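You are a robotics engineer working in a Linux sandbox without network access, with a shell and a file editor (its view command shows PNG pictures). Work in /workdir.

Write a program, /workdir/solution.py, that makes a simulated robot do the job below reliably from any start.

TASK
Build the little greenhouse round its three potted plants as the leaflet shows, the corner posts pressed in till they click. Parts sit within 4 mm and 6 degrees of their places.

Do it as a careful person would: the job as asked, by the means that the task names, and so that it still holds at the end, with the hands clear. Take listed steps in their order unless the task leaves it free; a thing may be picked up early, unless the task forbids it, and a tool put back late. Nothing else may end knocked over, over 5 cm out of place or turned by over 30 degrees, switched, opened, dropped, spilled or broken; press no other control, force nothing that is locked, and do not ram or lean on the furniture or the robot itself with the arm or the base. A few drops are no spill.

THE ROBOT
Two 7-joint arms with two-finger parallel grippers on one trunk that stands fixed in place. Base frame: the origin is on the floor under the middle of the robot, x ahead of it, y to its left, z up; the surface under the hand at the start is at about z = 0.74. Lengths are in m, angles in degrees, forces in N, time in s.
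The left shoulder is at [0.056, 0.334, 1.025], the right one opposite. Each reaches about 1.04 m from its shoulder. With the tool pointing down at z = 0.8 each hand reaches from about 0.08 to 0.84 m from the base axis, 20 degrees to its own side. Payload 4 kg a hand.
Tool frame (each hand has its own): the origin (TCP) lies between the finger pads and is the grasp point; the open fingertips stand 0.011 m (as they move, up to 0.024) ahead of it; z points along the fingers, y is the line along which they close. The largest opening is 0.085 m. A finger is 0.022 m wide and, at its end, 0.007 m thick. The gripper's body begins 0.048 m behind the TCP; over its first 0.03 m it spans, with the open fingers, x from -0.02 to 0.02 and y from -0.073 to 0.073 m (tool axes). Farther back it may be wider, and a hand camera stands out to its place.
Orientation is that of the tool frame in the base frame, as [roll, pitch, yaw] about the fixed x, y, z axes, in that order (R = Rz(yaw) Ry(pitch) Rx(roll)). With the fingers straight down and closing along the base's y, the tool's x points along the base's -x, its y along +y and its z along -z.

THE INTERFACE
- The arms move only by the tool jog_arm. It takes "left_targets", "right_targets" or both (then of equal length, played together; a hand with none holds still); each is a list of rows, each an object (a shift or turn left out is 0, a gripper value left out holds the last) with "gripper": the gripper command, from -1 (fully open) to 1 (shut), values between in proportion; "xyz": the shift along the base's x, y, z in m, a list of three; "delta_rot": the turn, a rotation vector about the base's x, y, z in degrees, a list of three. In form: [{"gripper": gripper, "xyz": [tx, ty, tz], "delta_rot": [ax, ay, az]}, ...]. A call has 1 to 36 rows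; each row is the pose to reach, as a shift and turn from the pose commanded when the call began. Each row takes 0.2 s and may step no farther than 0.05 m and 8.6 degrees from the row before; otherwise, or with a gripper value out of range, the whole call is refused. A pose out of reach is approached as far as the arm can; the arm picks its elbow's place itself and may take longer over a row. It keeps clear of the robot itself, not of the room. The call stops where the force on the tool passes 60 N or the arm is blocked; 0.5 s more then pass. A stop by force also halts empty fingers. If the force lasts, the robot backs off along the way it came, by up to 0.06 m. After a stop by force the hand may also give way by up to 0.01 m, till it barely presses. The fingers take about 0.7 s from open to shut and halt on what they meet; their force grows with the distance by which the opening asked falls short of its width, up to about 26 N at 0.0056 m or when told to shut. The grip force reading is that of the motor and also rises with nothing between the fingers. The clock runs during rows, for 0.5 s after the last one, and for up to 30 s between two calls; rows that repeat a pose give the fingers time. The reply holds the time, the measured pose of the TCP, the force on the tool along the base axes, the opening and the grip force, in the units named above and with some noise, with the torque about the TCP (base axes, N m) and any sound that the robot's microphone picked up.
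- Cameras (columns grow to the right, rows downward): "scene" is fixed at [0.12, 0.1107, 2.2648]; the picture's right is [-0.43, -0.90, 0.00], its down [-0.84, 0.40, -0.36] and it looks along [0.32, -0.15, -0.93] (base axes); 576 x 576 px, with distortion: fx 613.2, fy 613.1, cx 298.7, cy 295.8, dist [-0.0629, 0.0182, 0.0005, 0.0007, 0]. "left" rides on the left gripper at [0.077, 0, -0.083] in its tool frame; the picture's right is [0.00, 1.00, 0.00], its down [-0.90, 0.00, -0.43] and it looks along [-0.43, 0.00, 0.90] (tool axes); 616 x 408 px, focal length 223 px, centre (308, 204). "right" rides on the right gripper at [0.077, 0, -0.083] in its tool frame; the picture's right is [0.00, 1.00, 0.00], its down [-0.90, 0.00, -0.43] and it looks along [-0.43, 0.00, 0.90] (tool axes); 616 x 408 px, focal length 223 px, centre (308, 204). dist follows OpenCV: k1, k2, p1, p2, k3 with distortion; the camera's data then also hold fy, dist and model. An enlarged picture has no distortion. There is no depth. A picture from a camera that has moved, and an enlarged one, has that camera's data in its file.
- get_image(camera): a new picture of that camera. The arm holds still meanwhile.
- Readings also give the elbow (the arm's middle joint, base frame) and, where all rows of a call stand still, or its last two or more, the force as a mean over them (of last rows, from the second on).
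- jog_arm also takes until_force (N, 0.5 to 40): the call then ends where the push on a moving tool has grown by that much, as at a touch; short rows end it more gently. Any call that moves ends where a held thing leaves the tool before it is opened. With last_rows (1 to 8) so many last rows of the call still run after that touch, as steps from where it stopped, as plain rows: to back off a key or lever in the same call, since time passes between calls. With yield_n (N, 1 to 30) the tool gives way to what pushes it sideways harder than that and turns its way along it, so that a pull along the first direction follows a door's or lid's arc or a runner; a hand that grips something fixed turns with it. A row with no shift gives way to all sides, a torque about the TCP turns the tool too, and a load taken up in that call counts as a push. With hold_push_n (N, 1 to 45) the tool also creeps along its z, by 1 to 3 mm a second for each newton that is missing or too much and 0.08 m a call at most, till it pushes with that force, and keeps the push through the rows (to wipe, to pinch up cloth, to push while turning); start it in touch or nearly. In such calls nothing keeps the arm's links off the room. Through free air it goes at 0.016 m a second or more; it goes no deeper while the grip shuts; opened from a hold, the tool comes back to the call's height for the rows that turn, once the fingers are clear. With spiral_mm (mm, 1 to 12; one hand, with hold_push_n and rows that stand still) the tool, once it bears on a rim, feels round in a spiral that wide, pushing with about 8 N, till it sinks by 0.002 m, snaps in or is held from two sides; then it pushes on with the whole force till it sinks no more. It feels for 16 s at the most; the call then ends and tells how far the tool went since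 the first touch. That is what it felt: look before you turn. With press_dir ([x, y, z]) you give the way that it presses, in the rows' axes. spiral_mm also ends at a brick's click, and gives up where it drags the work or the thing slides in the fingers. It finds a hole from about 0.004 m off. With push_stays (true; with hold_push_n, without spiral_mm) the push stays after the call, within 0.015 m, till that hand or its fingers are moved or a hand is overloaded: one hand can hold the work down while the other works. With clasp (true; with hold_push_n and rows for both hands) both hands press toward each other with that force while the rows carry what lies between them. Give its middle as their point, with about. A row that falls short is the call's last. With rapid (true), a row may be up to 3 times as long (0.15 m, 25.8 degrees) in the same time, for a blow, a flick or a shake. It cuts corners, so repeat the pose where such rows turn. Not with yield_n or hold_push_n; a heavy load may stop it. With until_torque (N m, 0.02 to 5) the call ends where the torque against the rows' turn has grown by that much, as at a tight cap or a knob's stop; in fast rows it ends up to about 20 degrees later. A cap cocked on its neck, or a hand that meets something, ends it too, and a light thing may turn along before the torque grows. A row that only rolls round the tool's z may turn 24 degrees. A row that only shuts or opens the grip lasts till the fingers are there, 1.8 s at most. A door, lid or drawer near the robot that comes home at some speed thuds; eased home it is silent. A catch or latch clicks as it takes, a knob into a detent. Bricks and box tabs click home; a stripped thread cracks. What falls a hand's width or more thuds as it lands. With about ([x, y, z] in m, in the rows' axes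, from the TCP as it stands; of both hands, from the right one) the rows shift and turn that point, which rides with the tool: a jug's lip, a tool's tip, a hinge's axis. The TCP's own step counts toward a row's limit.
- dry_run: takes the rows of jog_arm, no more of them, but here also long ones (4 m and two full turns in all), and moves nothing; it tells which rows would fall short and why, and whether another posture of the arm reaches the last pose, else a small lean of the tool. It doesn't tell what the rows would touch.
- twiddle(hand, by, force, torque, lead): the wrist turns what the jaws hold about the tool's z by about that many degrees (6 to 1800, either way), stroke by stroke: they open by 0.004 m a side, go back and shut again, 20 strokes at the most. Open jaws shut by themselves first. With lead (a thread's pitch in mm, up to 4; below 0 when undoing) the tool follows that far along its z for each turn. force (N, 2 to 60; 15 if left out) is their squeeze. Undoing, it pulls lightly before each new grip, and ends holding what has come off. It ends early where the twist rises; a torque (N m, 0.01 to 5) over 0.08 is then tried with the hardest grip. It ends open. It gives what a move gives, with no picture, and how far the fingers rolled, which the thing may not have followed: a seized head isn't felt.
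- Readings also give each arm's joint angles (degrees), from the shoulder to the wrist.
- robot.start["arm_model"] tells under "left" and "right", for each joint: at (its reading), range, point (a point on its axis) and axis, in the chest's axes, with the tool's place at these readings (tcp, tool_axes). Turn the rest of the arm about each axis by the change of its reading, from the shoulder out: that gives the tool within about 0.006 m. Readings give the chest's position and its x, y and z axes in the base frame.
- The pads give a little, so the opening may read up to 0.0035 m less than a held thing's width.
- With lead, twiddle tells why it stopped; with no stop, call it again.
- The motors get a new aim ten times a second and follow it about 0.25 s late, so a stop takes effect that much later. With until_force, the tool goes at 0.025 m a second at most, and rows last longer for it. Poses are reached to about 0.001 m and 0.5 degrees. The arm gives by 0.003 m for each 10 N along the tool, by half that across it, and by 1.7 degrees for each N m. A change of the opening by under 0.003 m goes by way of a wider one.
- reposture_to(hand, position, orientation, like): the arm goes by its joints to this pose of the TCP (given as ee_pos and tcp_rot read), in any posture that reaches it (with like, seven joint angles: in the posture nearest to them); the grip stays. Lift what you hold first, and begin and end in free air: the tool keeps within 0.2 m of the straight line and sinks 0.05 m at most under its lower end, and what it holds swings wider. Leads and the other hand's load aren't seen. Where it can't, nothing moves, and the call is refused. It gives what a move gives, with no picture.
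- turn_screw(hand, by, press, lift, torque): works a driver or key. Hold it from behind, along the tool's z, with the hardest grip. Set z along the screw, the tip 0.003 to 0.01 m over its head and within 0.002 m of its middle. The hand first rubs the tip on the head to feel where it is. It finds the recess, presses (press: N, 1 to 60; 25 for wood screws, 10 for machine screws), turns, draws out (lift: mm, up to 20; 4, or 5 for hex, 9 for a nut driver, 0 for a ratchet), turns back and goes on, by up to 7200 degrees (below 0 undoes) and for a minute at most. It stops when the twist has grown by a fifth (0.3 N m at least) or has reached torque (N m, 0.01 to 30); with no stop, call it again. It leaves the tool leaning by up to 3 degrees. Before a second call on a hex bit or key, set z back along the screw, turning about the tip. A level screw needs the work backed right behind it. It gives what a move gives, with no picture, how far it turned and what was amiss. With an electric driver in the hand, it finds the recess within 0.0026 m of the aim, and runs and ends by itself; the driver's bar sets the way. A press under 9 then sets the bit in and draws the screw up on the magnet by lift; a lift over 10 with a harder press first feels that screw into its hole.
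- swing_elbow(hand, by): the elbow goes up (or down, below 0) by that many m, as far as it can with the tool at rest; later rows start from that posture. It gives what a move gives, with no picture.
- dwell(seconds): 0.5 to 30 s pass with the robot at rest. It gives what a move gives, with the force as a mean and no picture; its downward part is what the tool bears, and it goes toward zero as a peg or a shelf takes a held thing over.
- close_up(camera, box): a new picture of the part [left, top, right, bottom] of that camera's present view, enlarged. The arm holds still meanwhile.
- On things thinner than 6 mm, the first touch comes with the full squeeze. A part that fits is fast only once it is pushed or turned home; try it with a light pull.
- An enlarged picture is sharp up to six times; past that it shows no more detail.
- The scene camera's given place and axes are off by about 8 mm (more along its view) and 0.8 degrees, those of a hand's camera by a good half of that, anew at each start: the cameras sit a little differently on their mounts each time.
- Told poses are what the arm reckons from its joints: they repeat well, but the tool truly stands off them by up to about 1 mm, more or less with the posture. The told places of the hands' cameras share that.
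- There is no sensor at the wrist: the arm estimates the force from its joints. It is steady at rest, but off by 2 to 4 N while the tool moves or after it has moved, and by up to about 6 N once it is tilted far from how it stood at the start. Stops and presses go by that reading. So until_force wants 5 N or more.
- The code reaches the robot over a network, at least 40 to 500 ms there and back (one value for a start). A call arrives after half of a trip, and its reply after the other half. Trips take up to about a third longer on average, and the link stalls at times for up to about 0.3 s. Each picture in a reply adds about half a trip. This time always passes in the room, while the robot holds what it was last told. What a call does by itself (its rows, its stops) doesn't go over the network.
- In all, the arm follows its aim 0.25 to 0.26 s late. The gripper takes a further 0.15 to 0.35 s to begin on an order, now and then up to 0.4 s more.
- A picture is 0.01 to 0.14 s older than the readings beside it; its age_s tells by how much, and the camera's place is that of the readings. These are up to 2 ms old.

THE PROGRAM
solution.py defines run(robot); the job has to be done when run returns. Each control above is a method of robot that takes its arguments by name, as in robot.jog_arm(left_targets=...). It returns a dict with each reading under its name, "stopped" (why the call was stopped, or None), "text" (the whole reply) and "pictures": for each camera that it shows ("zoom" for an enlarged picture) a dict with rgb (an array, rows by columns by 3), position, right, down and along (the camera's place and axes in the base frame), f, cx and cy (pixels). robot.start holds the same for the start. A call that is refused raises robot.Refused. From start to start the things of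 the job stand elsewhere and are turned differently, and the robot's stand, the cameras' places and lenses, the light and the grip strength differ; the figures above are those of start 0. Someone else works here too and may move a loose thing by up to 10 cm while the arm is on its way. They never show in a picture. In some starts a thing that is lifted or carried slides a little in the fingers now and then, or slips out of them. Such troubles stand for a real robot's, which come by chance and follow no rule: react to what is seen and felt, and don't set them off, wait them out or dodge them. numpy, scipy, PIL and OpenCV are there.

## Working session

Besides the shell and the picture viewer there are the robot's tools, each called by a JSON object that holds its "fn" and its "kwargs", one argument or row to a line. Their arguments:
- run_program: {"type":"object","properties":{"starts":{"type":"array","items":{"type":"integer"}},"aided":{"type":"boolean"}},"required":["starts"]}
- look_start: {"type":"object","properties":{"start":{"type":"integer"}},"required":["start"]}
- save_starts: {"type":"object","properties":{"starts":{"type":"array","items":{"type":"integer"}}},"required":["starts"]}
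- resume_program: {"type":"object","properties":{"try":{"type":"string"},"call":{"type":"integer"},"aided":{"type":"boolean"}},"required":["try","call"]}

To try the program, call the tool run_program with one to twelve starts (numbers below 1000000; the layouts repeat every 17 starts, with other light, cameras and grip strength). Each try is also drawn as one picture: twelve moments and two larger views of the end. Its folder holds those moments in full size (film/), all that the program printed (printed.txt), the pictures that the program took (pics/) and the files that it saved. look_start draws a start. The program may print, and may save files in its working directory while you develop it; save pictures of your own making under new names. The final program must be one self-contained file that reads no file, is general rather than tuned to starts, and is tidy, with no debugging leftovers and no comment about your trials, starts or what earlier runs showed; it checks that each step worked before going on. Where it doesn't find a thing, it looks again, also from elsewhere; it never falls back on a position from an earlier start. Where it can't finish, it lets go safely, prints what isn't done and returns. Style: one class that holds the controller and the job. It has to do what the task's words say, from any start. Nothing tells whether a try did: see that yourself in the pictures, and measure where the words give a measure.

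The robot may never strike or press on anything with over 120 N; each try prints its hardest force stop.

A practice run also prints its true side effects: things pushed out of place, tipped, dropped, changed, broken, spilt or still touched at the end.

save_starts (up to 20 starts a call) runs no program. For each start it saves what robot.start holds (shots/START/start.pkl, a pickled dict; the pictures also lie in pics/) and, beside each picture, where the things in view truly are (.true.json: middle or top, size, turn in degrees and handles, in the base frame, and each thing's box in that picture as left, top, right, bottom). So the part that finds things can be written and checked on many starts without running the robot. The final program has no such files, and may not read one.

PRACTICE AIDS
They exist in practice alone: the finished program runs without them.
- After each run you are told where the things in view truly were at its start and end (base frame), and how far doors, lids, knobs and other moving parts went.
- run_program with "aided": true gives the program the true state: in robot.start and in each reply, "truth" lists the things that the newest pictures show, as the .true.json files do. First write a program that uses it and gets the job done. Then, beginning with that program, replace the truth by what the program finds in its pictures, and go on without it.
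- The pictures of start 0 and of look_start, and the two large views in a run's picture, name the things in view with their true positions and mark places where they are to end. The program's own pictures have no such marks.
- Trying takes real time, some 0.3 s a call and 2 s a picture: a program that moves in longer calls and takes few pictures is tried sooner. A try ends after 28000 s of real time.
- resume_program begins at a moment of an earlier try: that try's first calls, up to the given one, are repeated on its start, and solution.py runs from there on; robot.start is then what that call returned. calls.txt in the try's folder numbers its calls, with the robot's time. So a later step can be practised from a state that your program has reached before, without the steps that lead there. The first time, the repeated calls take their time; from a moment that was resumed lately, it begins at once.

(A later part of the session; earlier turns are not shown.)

```bash
cd /workdir && ls && wc -l src/*.py devtail.py && cat src/e_job.py
```

```text
bak
build.sh
cal0.py
cal4_cam.pkl
cal4_tcp.pkl
chk.py
cs.py
devlib.py
devtail.py
geo1.py
geo2.py
kin.py
lay.py
mont.py
pic.py
pics
rep.py
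rp.py
runs
shots
solution.py
src
start0
t1.py
t10.py
t11.py
t12.py
t13.py
t14.py
t15.py
t16.py
t17.py
t18.py
t19.py
t2.py
t20.py
t21.py
t22.py
t3.py
t4.py
t5.py
t6.py
t7.py
t8.py
t9.py
t_body.py
v
vt.py
  211 src/a_geometry.py
  123 src/b_shapes.py
  253 src/c_vision.py
  105 src/d_arms.py
  683 src/e_job.py
   66 devtail.py
 1441 total
# ---------------------------------------------------------------- the job

OTHER = {"left": "right", "right": "left"}
SIDE = {"left": 1, "right": -1}
NEAREST_WALL = -0.48               # the y of the wall on the right is taken to be this till it is seen
STATIONS = [("left", 0.44, 0.15, 28), ("left", 0.44, 0.44, 28), ("left", 0.62, 0.32, 15),    # the camera's x and y, the lean
            ("right", 0.62, -0.42, 15), ("right", 0.62, -0.06, 15), ("right", 0.47, -0.28, 20)]
DETOURS = [(0, 0), (0.04, 0.07), (0.02, -0.05)]    # shifts of the stations, to look from elsewhere
WOOD, SLATE = np.array([135.0, 116.0, 83.0]), np.array([121.0, 124.0, 129.0])
HOVER = shift(z=-0.1)              # from a grip to where the hand begins its approach
ASIDE = 0.03                       # how far beside that it first looks at the part
SLIDE = 0.02                       # how far a part may slide down in the fingers unnoticed
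HOPELESS = 40                      # the cost from which a way of doing something is not tried
DETOUR_COST = 12                   # the cost of laying a part down on its way
PATIENCE = 6                       # how many setbacks one seat may have


class Setback(Exception):
    """A step did not work out; the message says how."""


class Greenhouse:
    def __init__(self, robot):
        self.robot = robot
        self.reading = robot.start
        self.shapes = make_shapes()
        self.table = 0.74
        self.seats = leaflet()
        self.parts = []
        self.base = None
        self.surveys = 0
        self.sounds = ""
        self.attempts = []
        self.hands = {}
        for name in ("left", "right"):
            picture, tool = robot.start["pictures"][name], self.tool(name)
            axes = Rotation.from_matrix(np.c_[picture["right"], picture["down"], picture["along"]]).as_matrix()
            height, width = picture["rgb"].shape[:2]
            self.hands[name] = Record(arm=make_arm(robot.start, name), goal=tool, gap=0.085, load=None, watching=False,
                                      mount=inverse(tool) @ pose(picture["position"], axes), gain=np.ones(3),
                                      focal=picture["f"], centre=np.array([picture["cx"], picture["cy"]]),
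                                      size=np.array([width, height]))
        self.set_wall(NEAREST_WALL)

    def set_wall(self, wall):
        """Tells the arms where the wall is, where they park, and where the other one then is."""
        self.wall = wall
        for hand, spot in (("left", (0.33, 0.6, 1.08)), ("right", (0.42, wall + 0.2, 1.08))):
            state = self.hands[hand]
            state.arm.wall, state.parked = wall, upright_tool(spot)
            self.hands[OTHER[hand]].arm.other = links(*elbow_up(state.arm, state.parked)[1:], state.parked)

    # ------------------------------------------------------------ moving

    def tool(self, hand):
        angles = self.reading[hand + "_tcp_rot"]
        return pose(self.reading[hand + "_ee_pos"], Rotation.from_euler("xyz", angles, degrees=True).as_matrix())

    def joints(self, hand):
        return np.radians(self.reading[hand + "_joint angles"])

    def gap(self, hand):
        return self.reading[hand + "_finger_gap"]

    def jog(self, hand, rows, gap=None, **options):
        """Plays poses as rows, with the fingers going to the gap. Says whether the call was stopped."""
        state = self.hands[hand]
        state.gap = state.gap if gap is None else gap
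        while rows:
            far = [np.linalg.norm(offset(state.goal, row)[3:]) > 160 * DEG for row in rows[:36]]
            count = far.index(True) if True in far else len(far)
            targets = [{"xyz": (row - state.goal)[:3, 3].tolist(), "gripper": float(1 - 2 * state.gap / 0.085),
                        "delta_rot": (rotvec(row[:3, :3] @ state.goal[:3, :3].T) / DEG).tolist()} for row in rows[:count]]
            self.reading = self.robot.jog_arm(**{hand + "_targets": targets}, **options)
            self.sounds += "".join(line for line in self.reading["text"].splitlines() if line.startswith("heard"))
            state.goal, rows = rows[count - 1], rows[count:]
            if self.reading["stopped"] or "out of reach" in self.reading["text"]:
                state.goal = self.tool(hand)
                return True
        return False

    def move(self, hand, *targets, gap=None, stride=0.045, **options):
        """Goes through poses in straight lines, pausing at each corner."""
        rows, start = [], self.hands[hand].goal
        for target in targets:
            rows += rows[-1:] + path(start, target, stride)
            start = target
        return self.jog(hand, rows, gap, **options)

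    def hand_points(self, hand):
        """Points on the gripper and its load, in the tool frame."""
        state = self.hands[hand]
        points = gripper_model(round(max(self.gap(hand), state.gap), 3)).skin
        if state.load:
            points = np.vstack([points, carry(state.hold, self.shapes[state.load.kind].corners)])
        return points

    def skyline(self, start, end, without=None):
        """The height of the tallest thing near the way between two places."""
        way = np.linspace(start[:2, 3], end[:2, 3], 12)
        tops = [self.table + (0.08 if len(self.parts) > len(self.seats) else 0.14)]
        for part in self.parts:
            corners = carry(part.pose, self.shapes[part.kind].corners)
            if part is not without and np.linalg.norm(corners[:, None, :2] - way, axis=2).min() < 0.14:
                tops.append(corners[:, 2].max())
        return max(tops)

    def rehearse(self, hand, rows):
        """How the arm would follow these rows.

        Tells whether its elbow stays up and off the wall, whether it also ends at ease, and how near
        it comes to the other arm.
        """
        other = OTHER[hand]
        tool, points, _ = forward(self.hands[other].arm, self.joints(other))
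        there, joints, safe, room = links(points[3], points[5], tool), self.joints(hand), True, np.inf
        for row in rows:
            joints, points, miss = follow(self.hands[hand].arm, joints, row)
            safe &= miss < 2 * MM and points[3, 1] > self.wall + 0.1 and points[3, 2] > 1.08 and abs(joints[6]) < 170 * DEG
            room = min(room, apart(links(points[3], points[5], row), there))
        easy = safe and swivel(points) < 40 and 12 * DEG < joints[5] < 112 * DEG and abs(joints[6]) < 160 * DEG
        return Record(safe=safe, easy=easy, room=room)

    def make_room(self, hand, rows):
        """Parks the other arm if these rows would come near it."""
        other = self.hands[OTHER[hand]]
        if self.rehearse(hand, rows).room < (0.18 if other.watching else 0.25) and not other.load:
            if not close(other.goal, other.parked, 0.01, 5):
                self.travel(OTHER[hand], other.parked)

    def travel(self, hand, target, gap=None, then=None):
        """Goes to a pose through free air, over everything on the way, with the other arm well clear.

        The arm arrives in a posture from which it can go on to the pose then.
        """
        state = self.hands[hand]
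        start, points, state.watching = state.goal, self.hand_points(hand), False
        roll = state.arm.way * self.joints(hand)[6] / DEG
        hang = max(-(points @ row[2, :3]).min() for row in [start] + path(start, target, 1.0, roll))
        hang += SLIDE if state.load else 0
        height = self.skyline(start, target, state.load) + 0.02 + hang
        up, over = (shift(z=max(0, height - place[2, 3])) @ place for place in (start, target))
        rising = path(start, up, 0.04) if up[2, 3] > start[2, 3] + MM else []
        sinking = [over] + path(over, target, 0.04) if over[2, 3] > target[2, 3] + MM else []
        rows = rising + rising[-1:] + path(up, over, 0.048, roll) + sinking
        later = [] if then is None else path(target, then, 0.04)
        if not self.rehearse(hand, rows + later).easy:
            sideways = SIDE[hand] * np.clip(SIDE[hand] * (start + target)[1, 3] / 2, 0.12, 0.33)
            between = upright_tool((0.5, max(sideways, self.wall + 0.22), 0), swing_and_yaw(target)[1], 5)
            between[2, 3] = max(self.skyline(between, target, state.load) + 0.02 + hang, height) + 0.07
            there = rising + rising[-1:] + path(up, between, 0.048, roll)
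            onward = path(between, over, 0.048) + sinking
            rows = there + onward
            if not self.rehearse(hand, rows + later).easy:
                self.go(hand, there if self.rehearse(hand, there).safe else rising, target)
                self.reposture(hand, between)
                rows = onward
        self.go(hand, rows, target, gap, later)

    def go(self, hand, rows, target, gap=None, later=()):
        if target is not self.hands[hand].parked and rows:
            self.make_room(hand, [*rows, *later])
        if self.jog(hand, rows, gap):
            raise Setback("it slipped out of the fingers" if self.hands[hand].load and not self.holding(hand)
                          else f"the {hand} arm was stopped on its way")

    def reposture(self, hand, target):
        """Goes to a pose by the joints, so that the elbow comes straight up."""
        state = self.hands[hand]
        with suppress(self.robot.Refused):
            self.reading = self.robot.reposture_to(
                hand=hand, position=target[:3, 3].tolist(), like=elbow_up(state.arm, target)[0].tolist(),
                orientation=Rotation.from_matrix(target[:3, :3]).as_euler("xyz", degrees=True).tolist())
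        state.goal = self.tool(hand)
        if not close(state.goal, target, 0.005, 2):
            raise Setback(f"the {hand} arm could not change its posture")

    # ------------------------------------------------------------ looking

    def look(self, hand, points, margin=0.015, lenience=0.45):
        """An enlarged picture from a hand's camera that shows these points.

        lenience is how much an edge counts in it that has not the part's colour, as in shade or glare.
        """
        state = self.hands[hand]
        self.jog(hand, [state.goal])    # lets the arm settle
        tool = state.goal = self.tool(hand)
        view = Record(hand=hand, tool=tool, camera=tool @ state.mount, focal=state.focal, centre=state.centre, lenience=lenience,
                      gap=self.gap(hand), gripper=(bulk(gripper_solids(self.gap(hand))[:7]), tool))
        rim = np.concatenate([points + margin * way for way in np.vstack([np.eye(3), -np.eye(3)])])
        pixels = np.clip(project(view, rim), 0, state.size)
        low, high = pixels.min(axis=0), pixels.max(axis=0)
        half = state.size / 2 * np.clip(((high - low) / state.size).max(), 1 / 6, 1)
        middle = np.clip((low + high) / 2, half, state.size - half)
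        box = np.rint(np.r_[middle - half, middle + half]).astype(int).tolist()
        picture = self.robot.close_up(camera=hand, box=box)["pictures"]["zoom"]
        view.focal, view.centre, view.rgb = picture["f"], np.array([picture["cx"], picture["cy"]]), picture["rgb"]
        return self.develop(view)

    def develop(self, view):
        """Brings a picture up to date with its camera's calibration and white balance."""
        state = self.hands[view.hand]
        view.camera = view.tool @ state.mount
        view.image = cv2.GaussianBlur((view.rgb * state.gain).astype(np.float32), (0, 0), 0.7)
        view.clear = np.ones(view.rgb.shape[:2], np.uint8)
        for corners in gripper_solids(view.gap)[:7]:
            outline = project(view, carry(view.tool, np.array(corners) * MM))
            cv2.fillConvexPoly(view.clear, cv2.convexHull(outline.astype(np.int32)), 0)
        return view

    def look_at(self, hand, part, margin=0.015):
        return self.look(hand, carry(part.pose, self.shapes[part.kind].corners), margin)

    def view_from(self, hand, point, yaw, lean, away):
        """Brings the camera to face a point, with the hand turned about so, as far as the arm allows."""
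        options = []
        for turned, leaned in product(range(-120, 121, 15), range(0, 51, 5)):
            tool = upright_tool((0, 0, 0), turned, leaned)
            tool = pose(point - carry(tool @ self.hands[hand].mount, (0, 0, away))) @ tool
            options.append((3 * strain(self.hands[hand].arm, tool) + ((turned - yaw) / 20) ** 2
                            + ((leaned - lean) / 8) ** 2, tool))
        self.travel(hand, min(options, key=lambda option: option[0])[1], gap=0.085)

    def watch(self, hand):
        """Brings a free hand to where its camera sees the greenhouse from the side."""
        if not self.hands[hand].watching:
            spot = (0.42, self.base.pose[1, 3] + 0.31 * SIDE[hand], self.table + 0.29)
            self.travel(hand, upright_tool(spot, 110 * SIDE[hand], -35), gap=0.085)
            self.hands[hand].watching = True

    def find_wall(self):
        """Finds where the wooden table ends at the wall."""
        self.travel("right", upright_tool((0.55, NEAREST_WALL + 0.22, self.table + 0.32), 0, 25), gap=0.085)
        ys = np.arange(-0.72, -0.38, 0.005)
        points = np.array(block(np.linspace(0.6, 0.85, 20), ys, [self.table]))
        view = self.look("right", points)
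        colours = sample(view.image, project(view, points).reshape(-1, len(ys), 2))
        warmth = np.percentile((colours[..., 0] - colours[..., 2]) / (colours.sum(axis=-1) + 12), 75, axis=0)
        self.set_wall(ys[np.argmax(warmth > (warmth.min() + warmth.max()) / 2)])

    def overviews(self):
        """Pictures of the whole table, each time from other places than the last."""
        dx, dy = DETOURS[self.surveys % len(DETOURS)]
        self.surveys += 1
        views = []
        for hand, x, y, lean in STATIONS:
            y, tool = max(y + dy, self.wall + 0.19), upright_tool((0, 0, 0), 0, lean)
            self.travel(hand, pose((x + dx, y, self.table + 0.42) - (tool @ self.hands[hand].mount)[:3, 3]) @ tool, gap=0.085)
            for near, far, top in ((0.31, 0.62, 0), (0.57, 0.81, 0.11)):
                views.append(self.look(hand, np.array([(near, y, self.table), (far, y, self.table + top)]), 0, 0))
        return views

    def balance(self, views, points, reference):
        """Sets each camera's white balance so that the median colour at these points becomes the reference."""
        for hand, state in self.hands.items():
            colours = [sample(view.rgb, pixels[None])[0][in_picture(view, pixels)]
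< truncated lines 314-466 >
...ne)
        options = []
        for twin in (turn("z", 360 * k / count) for k in range(count)):
            tool = place @ twin @ grasp
            cost = max(strain(arm, there) for there in (tool, tool @ HOVER, shift(z=0.13) @ tool))
            lean, yaw = tilt(tool @ DOWN), swing_and_yaw(tool)[1]
            options.append((cost + (lean / 45) ** 2 + (lean / 55) ** 6 + (yaw / 150) ** 2, twin))
        for cost, twin in sorted(options, key=lambda option: option[0]):
            if cost < best[0]:
                cost += self.crowding(place @ twin @ grasp, gap * MM, part, place @ twin)
                best = min(best, (cost, twin), key=lambda option: option[0])
        return best

    def transfer(self, part, start, end, limit):
        """The easiest way, under a limit of cost, to bring a part from one pose to another; else None."""
        best, (take_gap, leave_gap) = None, KINDS[part.kind].grip[2:]
        for (cost, grasp), hand in product(sorted(grasps(part.kind), key=lambda option: option[0]), self.hands):
            failures = sum(tried.hand == hand and close(tried.grasp, grasp, 0.05, 10) for tried in self.attempts)
            cost += 5 * max(0, failures - 1)
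            take, from_twin = self.easiest(hand, grasp, take_gap, part, start, limit - cost)
            if from_twin is not None:
                leave, twin = self.easiest(hand, grasp, leave_gap, part, end, limit - cost - take)
                if twin is not None:
                    limit = cost + take + leave
                    best = Record(cost=limit, part=part, hand=hand, grasp=grasp, start=start @ from_twin, end=end @ twin)
        return best

    def stages(self, part):
        """Poses on the free table before the base in which a part can be laid down as it lies now."""
        shape = self.shapes[part.kind]
        for side, yaw in product((0, 0.05, -0.05, 0.1, -0.1), range(0, 360, 45)):
            turned = turn("z", yaw) @ pose(rotation=part.pose[:3, :3])
            corners = carry(turned, shape.corners)
            middle = (corners.min(axis=0) + corners.max(axis=0)) / 2
            place = self.base.pose[:3, 3] + (-0.15, side, 0) - middle
            place[2] = self.table - corners[:, 2].min()
            points = carry(pose(place) @ turned, np.vstack([shape.points, shape.corners]))
            inside = (np.abs(carry(inverse(self.base.pose), points)[:, :2] - (0, -0.15)) < (0.155, 0.07)).all()
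            if inside and all(distance(body, carry(inverse(there), points)).min() > 0.015 for body, there in self.bodies(part)):
                yield pose(place) @ turned

    def loose(self, seat):
        return [part for part in self.parts if part.kind == seat.kind and part.plant == seat.plant and not part.placed]

    def plan(self, seat):
        """The next transfer toward filling a seat: straight there, or first to where the part is handier."""
        loose = self.loose(seat)
        if not loose:
            raise Setback("it was not found")
        best, limit, site = None, HOPELESS, self.seat_pose(seat)
        for part in loose:
            direct = self.transfer(part, part.pose, site, limit)
            if direct:
                best, limit, direct.final = direct, direct.cost, True
        for part in [] if seat.kind in WALL_PANES else loose:    # these don't stand by themselves
            for stage in self.stages(part) if limit > DETOUR_COST else []:
                second = self.transfer(part, stage, site, min(limit - DETOUR_COST, DETOUR_COST - 1))
                first = second and self.transfer(part, part.pose, stage, limit - DETOUR_COST - second.cost)
                if first:
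                    best, limit, first.final = first, DETOUR_COST + first.cost + second.cost, False
        if not best:
            raise Setback("no hand can take it to its place")
        return best

    # ------------------------------------------------------------ taking and placing

    def measure(self, part, views, sigma, yaws=(0,)):
        """Brings a part's pose up to date from close pictures."""
        fits = [self.fit(part, part.pose @ turn("z", yaw), views, sigma) for yaw in yaws]
        fit = max(fits, key=lambda fit: fit.quality)
        if fit.quality < 0.35:
            raise Setback("it is not where it was expected")
        part.pose = fit.pose

    def examine(self, part):
        """Settles from close by on which of its sides a part lies."""
        hand = "left" if part.pose[1, 3] > self.base.pose[1, 3] - 0.1 else "right"
        middle, views = pose(self.shapes[part.kind].corners.mean(axis=0)), []
        spot = (part.pose @ middle)[:3, 3]
        for yaw, lean in ((-60 * SIDE[hand], 45), (0, 10)):
            self.view_from(hand, spot, yaw, lean, 0.22)
            views.append(self.look_at(hand, part, 0.03))
        guesses = [pose(spot) @ turn("z", heading(part.pose) + yaw) @ turned @ inverse(middle)
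                   for turned, _, _ in KINDS[part.kind].rests for yaw in (0, 180)]
        fit = max((self.fit(part, guess, views, spread(4, 4, 4, 2, 2, 2)) for guess in guesses), key=lambda fit: fit.agreement)
        if fit.quality < 0.5:
            raise Setback("it is not where it was expected")
        part.pose = fit.pose

    def beside(self, hand, tool):
        """A pose a little to one side of this one, the easier for the arm."""
        return min((tool @ shift(y=way * ASIDE) for way in (1, -1)), key=lambda pose: strain(self.hands[hand].arm, pose))

    def take(self, hand, part, grasp):
        """Finds a loose part from close by, grips it and lifts it."""
        state, (_, width, gap, _) = self.hands[hand], KINDS[part.kind].grip
        self.travel(hand, self.beside(hand, part.pose @ grasp @ HOVER), gap * MM, then=part.pose @ grasp)
        first = self.look_at(hand, part, 0.025)
        self.measure(part, [first], own_axes(part.pose, spread(4, 4, 3, 1.5, 1.5, 8 if part.kind == "post" else 3)),
                     (0, -30, 30) if part.kind == "post" else (0,))
        self.move(hand, part.pose @ grasp @ HOVER, part.pose @ grasp @ shift(z=-0.065))
        if self.move(hand, part.pose @ grasp, stride=0.005, until_force=8):
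            if not close(state.goal, part.pose @ grasp, 4 * MM, 3):
                raise Setback("the fingers met something on their way to it")
            grasp = inverse(part.pose) @ shift(z=MM) @ state.goal
        second, sigma = self.look_at(hand, part), spread(1.5, 1.5, 1.5, 1, 1, 2)
        seen_first = part.pose
        self.measure(part, [second], sigma)
        if close(seen_first, part.pose, 2.5 * MM, 5):
            with suppress(Setback):
                self.measure(part, [first, second], sigma)
        self.move(hand, part.pose @ grasp, stride=0.005)
        self.jog(hand, [state.goal], gap=0)
        state.load, state.origin = part, part.pose
        state.hold = centred(inverse(self.tool(hand)) @ part.pose, part.kind)
        if not -4.5 < self.gap(hand) / MM - width < 2.5:
            raise Setback("the fingers did not close on it")
        if self.move(hand, shift(z=0.03) @ state.goal, stride=0.006):
            raise Setback("it could not be lifted")

    def measure_hold(self, views):
        """Finds how the part lies in the fingers, in which it may have slid or turned."""
        state, part = self.hands[views[0].hand], self.hands[views[0].hand].load
        if not self.holding(views[0].hand):
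            raise Setback("it slipped out of the fingers")
        pivot = shift(z=KINDS[part.kind].grip[0] * MM)
        shape, guess = merge([(self.shapes[part.kind], inverse(pivot))]), part.pose @ pivot
        play = 1.5 * len(views)
        sigma = np.hypot(own_axes(state.hold, spread(play, 0.4, play, 0.4, play + 0.5, 0.4)),
                         own_axes(guess, spread(0, 0, 2, *((1.5, 1.5, 3) if part.kind == "roof pane" else (0, 0, 0)))))
        fits = [fit_pose(shape, shift(z=-slide * MM) @ guess, views, sigma, [views[0].gripper, *self.bodies(part)])
                for slide in (0, 5, 10, 15, 20, 25, -6)]
        fit = max(fits, key=lambda fit: fit.agreement * (1.2 if fit is fits[0] else 1))
        if fit.quality < 0.35:
            raise Setback("it has shifted in the fingers")
        part.pose = fit.pose @ inverse(pivot)
        state.hold = inverse(views[0].tool) @ part.pose

    def aim(self, hand, seat, place):
        """Looks at the part in the hand and at its seat. Gives the tool's pose that brings them together."""
        state, part = self.hands[hand], self.hands[hand].load
        support, corners = next(other for other in self.parts if other.kind == seat.on), self.shapes[part.kind].corners
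        both = np.vstack([carry(state.goal @ state.hold, corners), carry(place, corners)])
        views = [self.look(name, both, 0.03) for name in (hand, OTHER[hand])[:1 + (part.kind in EDGE_ON)]]
        part.pose = views[0].tool @ state.hold
        fixed = [support] + [other for other in self.parts if other.placed and other.kind == "post" and seat.on == "base"]
        site = merge([(self.shapes[other.kind], inverse(support.pose) @ other.pose) for other in fixed])
        seen = []
        for view, sigma in zip(views, (spread(1, 1, 0.7, 0.15, 0.15, 0.3), spread(2, 2, 2, 0.15, 0.15, 0.3))):
            fit = fit_pose(site, support.pose, [view], sigma, [views[0].gripper, *self.bodies(*fixed)])
            seen.append(fit.pose if fit.quality > 0.3 else support.pose)
            view.camera = seen[0] @ inverse(seen[-1]) @ view.camera    # so that both cameras agree on the seat
        self.measure_hold(views)
        return seen[0] @ inverse(support.pose) @ place @ inverse(state.hold)

    def press(self, hand, home, kind):
        """Lowers the part in the hand into its seat. Says whether it went home."""
        self.sounds, entry = "", KINDS[kind].entry
        for force in (8, 16, 26) if kind == "post" else (8, 13):
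            self.move(hand, shift(z=-(force + 4) * MM) @ home, stride=0.0025, until_force=force)
            short = (self.tool(hand) - home)[2, 3] / MM
            done = "snap" in self.sounds if kind == "post" else short < 3.5
            if done or short > 0.65 * entry:
                break
        self.relieve(hand)
        return done

    def relieve(self, hand):
        """Takes the downward push off the tool."""
        goal = self.hands[hand].goal
        if (self.tool(hand) - goal)[2, 3] > 0.5 * MM:
            self.move(hand, shift(z=(self.tool(hand) - goal)[2, 3]) @ goal)

    def put(self, hand, seat, place):
        """Carries the part in the hand to its seat and sets it in."""
        state, above = self.hands[hand], shift(z=(KINDS[seat.kind].entry + 8) * MM)
        home = place @ inverse(state.hold)
        self.travel(hand, shift(z=SLIDE) @ above @ home, then=home)
        for _ in range(3):
            for _ in range(3):
                home, before = self.aim(hand, seat, place), state.goal
                self.move(hand, above @ home)
                if close(before, state.goal, 1.5 * MM, 1):
                    break
            if self.press(hand, home, seat.kind):
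                return
            self.move(hand, above @ home, stride=0.01)
        raise Setback("it did not go into its seat")

    def set_down(self, hand, place):
        """Lowers the part in the hand at a place till it rests, and lets go."""
        there = place @ inverse(self.hands[hand].hold)
        self.travel(hand, shift(z=0.02 + SLIDE) @ there, then=there)
        self.move(hand, shift(z=-0.015) @ there, stride=0.0025, until_force=7)
        self.relieve(hand)
        self.release(hand)

    def release(self, hand):
        """Opens the fingers and takes them up and away."""
        state, part = self.hands[hand], self.hands[hand].load
        self.jog(hand, [state.goal] * 2, gap=KINDS[part.kind].grip[3] * MM)
        part.pose, state.load = self.tool(hand) @ state.hold, None
        self.move(hand, shift(z=0.06) @ state.goal, stride=0.012)

    def inspect(self, hand, part, place):
        """Checks that a part which has been let go sits in its place."""
        self.move(hand, self.beside(hand, self.hands[hand].goal @ shift(z=-0.03)))
        part.pose = place
        self.measure(part, [self.look_at(hand, part)], spread(2, 2, 2, 2, 2, 2))
        middle = self.shapes[part.kind].corners.mean(axis=0)
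        if not close(place @ pose(middle), part.pose @ pose(middle), 4 * MM, 5):
            raise Setback("it does not sit right")

    # ------------------------------------------------------------ the job

    def advance(self, seat):
        """Makes the next transfer toward filling a seat."""
        for part in self.loose(seat) if seat.kind == "cap" else []:    # from afar its sides look alike
            self.examine(part)
        plan = self.plan(seat)
        self.attempts.append(plan)
        hand, part = plan.hand, plan.part
        if plan.final and part.kind in EDGE_ON:
            self.watch(OTHER[hand])
        part.pose = plan.start
        self.take(hand, part, plan.grasp)
        if not plan.final:
            return self.set_down(hand, plan.end)
        self.put(hand, seat, plan.end)
        self.release(hand)
        if part.kind != "post":    # a post has clicked
            self.inspect(hand, part, plan.end)
        part.pose, part.placed, seat.part, self.attempts = plan.end, True, part, []

    def holding(self, hand):
        part = self.hands[hand].load
        return part is not None and self.gap(hand) > 0.4 * KINDS[part.kind].grip[1] * MM

    def recover(self):
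        """After a setback: puts back what a hand still holds and brings both hands up, empty."""
        for hand, state in self.hands.items():
            if self.holding(hand):
                with suppress(Setback):
                    self.set_down(hand, state.origin)
            if state.load:
                self.release(hand)
            if state.goal[2, 3] < self.table + 0.2:
                self.move(hand, state.goal @ shift(z=-0.07), stride=0.012)

    def build(self):
        """Fills the seats in the leaflet's order, looking over the table anew after each setback."""
        surveyed = False
        for seat in self.seats:
            setbacks = 0
            while not seat.part and setbacks < PATIENCE:
                try:
                    if not surveyed:
                        self.survey()
                        surveyed = True
                    self.advance(seat)
                except Setback as setback:
                    print(f"{seat.name}: {setback}")
                    setbacks, surveyed = setbacks + 1, False
                    self.recover()
            if not seat.part:
                break
        for hand, state in self.hands.items():
            with suppress(Setback):
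                self.travel(hand, state.parked)
        undone = [seat.name for seat in self.seats if not seat.part]
        print("Not done: " + ", ".join(undone) if undone else "The greenhouse is built.")


def run(robot):
    Greenhouse(robot).build()
```

```bash
cd /workdir && sed -n 240,400p src/e_job.py && cat devtail.py && cat build.sh
```

```text
    def overviews(self):
        """Pictures of the whole table, each time from other places than the last."""
        dx, dy = DETOURS[self.surveys % len(DETOURS)]
        self.surveys += 1
        views = []
        for hand, x, y, lean in STATIONS:
            y, tool = max(y + dy, self.wall + 0.19), upright_tool((0, 0, 0), 0, lean)
            self.travel(hand, pose((x + dx, y, self.table + 0.42) - (tool @ self.hands[hand].mount)[:3, 3]) @ tool, gap=0.085)
            for near, far, top in ((0.31, 0.62, 0), (0.57, 0.81, 0.11)):
                views.append(self.look(hand, np.array([(near, y, self.table), (far, y, self.table + top)]), 0, 0))
        return views

    def balance(self, views, points, reference):
        """Sets each camera's white balance so that the median colour at these points becomes the reference."""
        for hand, state in self.hands.items():
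            colours = [sample(view.rgb, pixels[None])[0][in_picture(view, pixels)]
                       for view in views if view.hand == hand for pixels in [project(view, points)]]
            state.gain = reference / np.maximum(np.median(np.vstack(colours), axis=0), 1)
        for view in views:
            self.develop(view)

    def calibrate(self):
        """Solves for both cameras' mounts and the base's pose from pictures of the base."""
        views, names, shape = [], list(self.hands), self.shapes["base"]
        for hand, inward in (("right", 1), ("left", -1)):
            for yaw, lean in ((90 * inward, 45), (45 * inward, 5), (0, 25), (-60 * inward, 30)):
                self.view_from(hand, self.base.pose[:3, 3], yaw, lean, 0.25)
                views.append(self.look_at(hand, self.base, 0.025))
        self.balance(views, carry(self.base.pose, np.array(block(range(-80, 81, 10), (-45, 45), [0])) * MM), SLATE)
        sightings = []
        for view in views:
            fit = fit_pose(shape, self.base.pose, [view], spread(7, 7, 10, 0.6, 0.6, 1.5))
            if fit.quality > 0.5:
                found = fit.matches[0]
                good = (found.weight > 0.1) & (np.abs(found.offset) < 1.2)
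                sightings.append((view, found.points[good], project(view, carry(fit.pose, found.points[good]))))
        if any(sum(view.hand == name for view, _, _ in sightings) < 3 for name in names):
            raise Setback("the cameras could not be calibrated on the base")
        sigma = np.r_[np.tile(spread(8, 8, 12, 1, 1, 1), 2), spread(20, 20, 10, 0.05, 0.05, 5)]

        def misses(steps):
            steps = steps.reshape(3, 6)
            parts = [steps.ravel() / sigma]
            for view, points, pixels in sightings:
                camera = view.tool @ nudge(self.hands[view.hand].mount, steps[names.index(view.hand)])
                trial = Record(camera=camera, focal=view.focal, centre=view.centre)
                parts.append((project(trial, carry(nudge(self.base.pose, steps[2]), points)) - pixels).ravel()
                             * 3 / np.sqrt(len(points)))
            return np.concatenate(parts)
        steps = least_squares(misses, np.zeros(18), x_scale=sigma).x.reshape(3, 6)
        for name, step in zip(names, steps):
            self.hands[name].mount = nudge(self.hands[name].mount, step)
        self.base.pose = nudge(self.base.pose, steps[2])
        self.table = self.base.pose[2, 3] - 0.022

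    # ------------------------------------------------------------ finding

    def bodies(self, *without):
        return [(self.shapes[part.kind].body, part.pose) for part in self.parts
                if not any(part is other for other in without)]

    def fit(self, part, guess, views, sigma):
        """Fits a part's model near a guess; a pot's turn about its own axis cannot be seen and is kept."""
        sigma = sigma * (1, 1, 1, 1, 1, 0.01 if part.kind == "pot" else 1)
        shape = self.shapes[part.kind]
        showing = [view for view in views if in_picture(view, project(view, carry(guess, shape.corners))).mean() > 0.2]
        return fit_pose(shape, guess, showing or views, sigma, self.bodies(part))

    def candidates(self, kind, views, count, hints=()):
        """Fits of a kind's model wherever its colour suggests one, and at the hints; the best first."""
        shape, fits = self.shapes[kind], []
        maps = colour_maps(views, shape.colour[0])
        rests = [(shift(z=self.table + height * MM - carry(turned, shape.corners)[:, 2].min()) @ turned, yaws)
                 for turned, height, yaws in KINDS[kind].rests]
        for guess in [*propose(shape, rests, maps, count + 4), *hints]:
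            sigma = own_axes(guess, spread(4, 4, 4, 2, 2, 10 if kind in ("pot", "post") else 3))
            sigma[0] = max(sigma[0], np.ptp(shape.corners[:, 0]) / 25)
            fit = self.fit(Record(kind=kind), guess, views, sigma)
            inside, outside = (colour_at(maps, carry(fit.pose, points)) for points in probes(shape, guess))
            if self.base and fit.pose[0, 3] > self.base.pose[0, 3] + 0.18:    # likely a drawing on the leaflet
                fit.quality *= 0.5
            if inside - outside > 0.12:
                fits.append((fit.quality ** 3 * (inside - outside), fit))
        return [fit for _, fit in sorted(fits, key=lambda entry: -entry[0])]

    def seek(self, kind, views, count, least, hints=()):
        """Finds up to so many further parts of a kind that fit at least so well."""
        shape = self.shapes[kind]
        for fit in self.candidates(kind, views, count, hints):
            points = carry(fit.pose, shape.points)
            overlap = any((distance(body, carry(inverse(place), points)) < -0.5 * MM).mean() > 0.05
                          for body, place in self.bodies())
            twin = any(np.linalg.norm((points - carry(part.pose, shape.points)).mean(axis=0)) < 0.03
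                       for part in self.parts if part.kind == kind)
            if count and fit.quality > least and not overlap and not twin:
                self.parts.append(Record(kind=kind, pose=fit.pose, placed=False, plant=None))
                count -= 1

    def find_base(self):
        """Finds the base and calibrates the cameras on it. Gives the pictures of the table."""
        self.parts, self.base = [], None
        self.find_wall()
        views = self.overviews()
        self.balance(views, np.array(block(np.linspace(0.45, 0.8, 20), np.linspace(-0.5, 0.5, 50), [self.table])), WOOD)
        self.seek("base", views, 1, 0.3)
        if not self.parts:
            raise Setback("the base was not found")
        self.base = self.parts[0]
        self.base.pose = pose(self.base.pose[:3, 3]) @ turn("z", heading(self.base.pose) % 180 - 180)
        self.calibrate()
        self.base.placed = True
        return views

    def survey(self):
        """Finds all parts that are still loose."""
        views = self.overviews() if self.base and self.base.placed else self.find_base()
        last_seen, self.parts = self.parts, [part for part in self.parts if part.placed]
        for view in views:
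            self.develop(view)
        for least, kind in product((0.62, 0.45, 0.3), KINDS):
            missing = sum(seat.kind == kind for seat in self.seats) - sum(part.kind == kind for part in self.parts)
            if missing > 0:
                self.seek(kind, views, missing, least, [p.pose for p in last_seen if p.kind == kind and not p.placed])
            for view, part in product(views, self.parts):
                if part.kind == kind != "base":
                    cover(view, self.shapes[kind], part.pose)
        self.name_plants([self.develop(view) for view in views])

    def name_plants(self, views):
        """Tells the loose pots apart by the colour of their plants."""
        pots = [part for part in self.parts if part.kind == "pot" and not part.placed]
        names = [seat.plant for seat in self.seats if seat.plant and not seat.part]
        crown = np.array(lathe([(3, 56), (6, 55), (9, 53), (11, 52)], count=12)) * MM
        for pot in pots:
            pixels = [project(view, carry(pot.pose, crown)) for view in views]
            colours = np.vstack([sample(view.image, at[None])[0][in_picture(view, at) & (sample(view.clear, at[None])[0] > 0)]
                                 for view, at in zip(views, pixels)])
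            pot.shade = colours.sum(axis=0) / max(colours.sum(), 1)
        order = min(permutations(names, len(pots)),
                    key=lambda order: sum(np.sum((pot.shade - PLANTS[name]) ** 2) for pot, name in zip(pots, order)))
        for pot, name in zip(pots, order):
            pot.plant = name

    # ------------------------------------------------------------ planning

    def seat_pose(self, seat):
        return next(part.pose for part in self.parts if part.kind == seat.on) @ seat.place

    def crowding(self, tool, gap, part, place):
        """How near the open gripper comes to anything with the part at this place: 0 when well clear."""
        model, lacks = gripper_model(gap), []
        points = carry(tool, model.skin)
        fingers = model.skin[:, 2] > -0.02
        floor = carry(place, self.shapes[part.kind].corners)[:, 2].min()
        lacks += [floor + 2 * MM - points[fingers, 2].min(), self.table + 0.025 - points[~fingers, 2].min(),
                  self.wall + 0.015 - points[:, 1].min(),
                  0.2 * ((points @ (1, 0, -0.3)).max() + 0.3 * self.table - self.base.pose[0, 3] - 0.17)]    # the leaflet
        for other in self.parts:
            shape, there, margin = self.shapes[other.kind], *((place, 1.5 * MM) if other is part else (other.pose, 6 * MM))
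            outline = np.vstack([shape.points, shape.corners])


# ---- dev
import pickle,time,builtins
_out=open('dev.txt','w')
def dprint(*a): builtins.print(*a,file=_out,flush=True)
class Rec:
    def __init__(s,robot): s._r=robot; s.start=robot.start; s.Refused=robot.Refused; s.log=[]; s.t0=time.time()
    def __getattr__(s,name):
        def call(**kw):
            try: r=getattr(s._r,name)(**kw)
            except s.Refused as e: s.log.append((name,kw,str(e))); dprint('  REFUSED',name,e); raise
            s.log.append((name,kw,{**r,'pictures':{k:{a:b for a,b in p.items() if a!='rgb'} for k,p in r['pictures'].items()}}))
            x=[l for l in r['text'].split('\n') if not l.startswith(('left_','right_','chest','time_s')) and 'joints allow' not in l] if name!='close_up' else []
            if x or name not in('jog_arm','close_up'): dprint(f'  #{len(s.log)} t={r.get("time_s")}',name,x)
            return r
        return call
    def save(s): pickle.dump((s.start,s.log),open('log.pkl','wb')); dprint('real time',round(time.time()-s.t0))
_K={'potted ruby houseleek':'pot','potted white ghost plant':'pot','potted golden sedum':'pot','long wall pane':'long pane','short wall pane':'short pane','roof frame':'frame','roof pane':'roof pane','ridge cap':'cap','corner post':'post','slate base':'base'}
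np.set_printoptions(precision=1,suppress=True,linewidth=200)
_S=np.array([1000]*3+[57.3]*3)
_fit_pose=fit_pose
_fits=[]
def fit_pose(shape,guess,views,sigma,blockers=()):
    f=_fit_pose(shape,guess,views,sigma,blockers); f.guess=guess; _fits.append(f); del _fits[:-12]; return f
class Dev(Greenhouse):
    def tag(s): return f'#{len(s.robot.log)} t={s.reading["time_s"]:.0f}'
    def find_wall(s): super().find_wall(); dprint(s.tag(),'survey wall',s.wall)
    def examine(s,part):
        try: super().examine(part)
        finally: dprint(s.tag(),'examine',[(round(tilt(f.pose)),round(f.quality,2),round(f.agreement,2)) for f in _fits[-4:]])
    def look(s,hand,points,margin=.015,lenience=.45):
        v=super().look(hand,points,margin,lenience); v.call=len(s.robot.log); v.truth=s.robot.log[-1][2].get('truth'); v.track=offset(s.hands[hand].goal,v.tool)*_S; return v
    def err(s,part,view):
        T=view.truth or []
        if isinstance(T,dict): T=[t for x in T.values() for t in x]
        c=s.shapes[part.kind].corners; m=carry(part.pose,(c.min(0)+c.max(0))/2)
        t=min([t for t in T if _K.get(t['name'])==part.kind],key=lambda t:np.linalg.norm(m-t['centre']),default=None)
        if not t: return ''
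        per=360/KINDS[part.kind].turns
        return f"err {(m-t['centre'])*1000} yaw {(heading(part.pose)-t['yaw']+per/2)%per-per/2 if part.kind!='pot' else 0:.1f} tilt {tilt(part.pose):.1f}/{t['tilt']}"
    def measure(s,part,views,sigma,yaws=(0,)):
        before=part.pose; who=sys._getframe(1).f_code.co_name
        s.robot.cases.append(dict(who=who,kind=part.kind,guess=before,sigma=sigma,yaws=yaws,calls=[v.call for v in views],others=[(p.kind,p.pose,p.placed) for p in s.parts if p is not part],mounts={h:(x.mount,x.gain) for h,x in s.hands.items()}))
        try: super().measure(part,views,sigma,yaws)
        finally: dprint(f'  {who} #{views[-1].call} n{len(views)} q {max(f.quality for f in _fits[-len(yaws):]):.2f} step {offset(before,part.pose)*_S} {s.err(part,views[-1])} track {views[-1].track}')
    def measure_hold(s,views):
        view=views[0]; st=s.hands[view.hand]; part=st.load; before=part.pose
        for f in _fits[-len(views):]: dprint(f'    site q {f.quality:.2f} {offset(f.guess,f.pose)*_S}')
        s.robot.cases.append(dict(who='aim',kind=part.kind,guess=before,sigma=None,yaws=None,calls=[v.call for v in views],cameras=[v.camera for v in views],others=[(p.kind,p.pose,p.placed) for p in s.parts if p is not part],mounts={h:(x.mount,x.gain) for h,x in s.hands.items()}))
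        try: super().measure_hold(views)
        finally: dprint(f'  aim #{view.call} n{len(views)} q {max(f.quality for f in _fits[-7:]):.2f} step {offset(before,part.pose)*_S} {s.err(part,view)} track {view.track} qs',[round(f.agreement*100) for f in _fits[-7:]])
    def plan(s,seat):
        p=super().plan(seat); dprint(f'{s.tag()} {seat.name}: {p.hand} cost {p.cost:.1f} lean {tilt(p.grasp@DOWN):.0f} yaw {swing_and_yaw(p.start@p.grasp)[1]:.0f}>{swing_and_yaw(p.end@p.grasp)[1]:.0f} from {p.start[:3,3]*1000} {"" if p.final else "STAGE"}'); return p
    def relieve(s,hand):
        if hasattr(s,'home'): dprint(f'    rest {(s.tool(hand)-s.home)[:3,3]*1000} F {s.reading[hand+"_wrist_force"]} {s.sounds}'); del s.home
        super().relieve(hand)
    def press(s,hand,home,kind): s.home=home; return super().press(hand,home,kind)
    def survey(s):
        super().survey(); dprint(s.tag(),'survey',' '.join(f'{p.kind}{(p.pose[:3,3]*1000).round().astype(int)}' for p in s.parts if not p.placed))
    def recover(s): dprint(s.tag(),'SETBACK',sys.exc_info()[1]); super().recover()
import sys
def run(robot):
    robot=Rec(robot); robot.cases=[]
    try: Dev(robot).build()
    finally: robot.save(); pickle.dump(robot.cases,open('cases.pkl','wb'))
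#!/bin/bash
cd /workdir; if [ "$1" = final ]; then cat src/*.py > solution.py; else cat src/*.py ${1:-devtail.py} > solution.py; fi
python3 -c "import ast;ast.parse(open('solution.py').read())"
```

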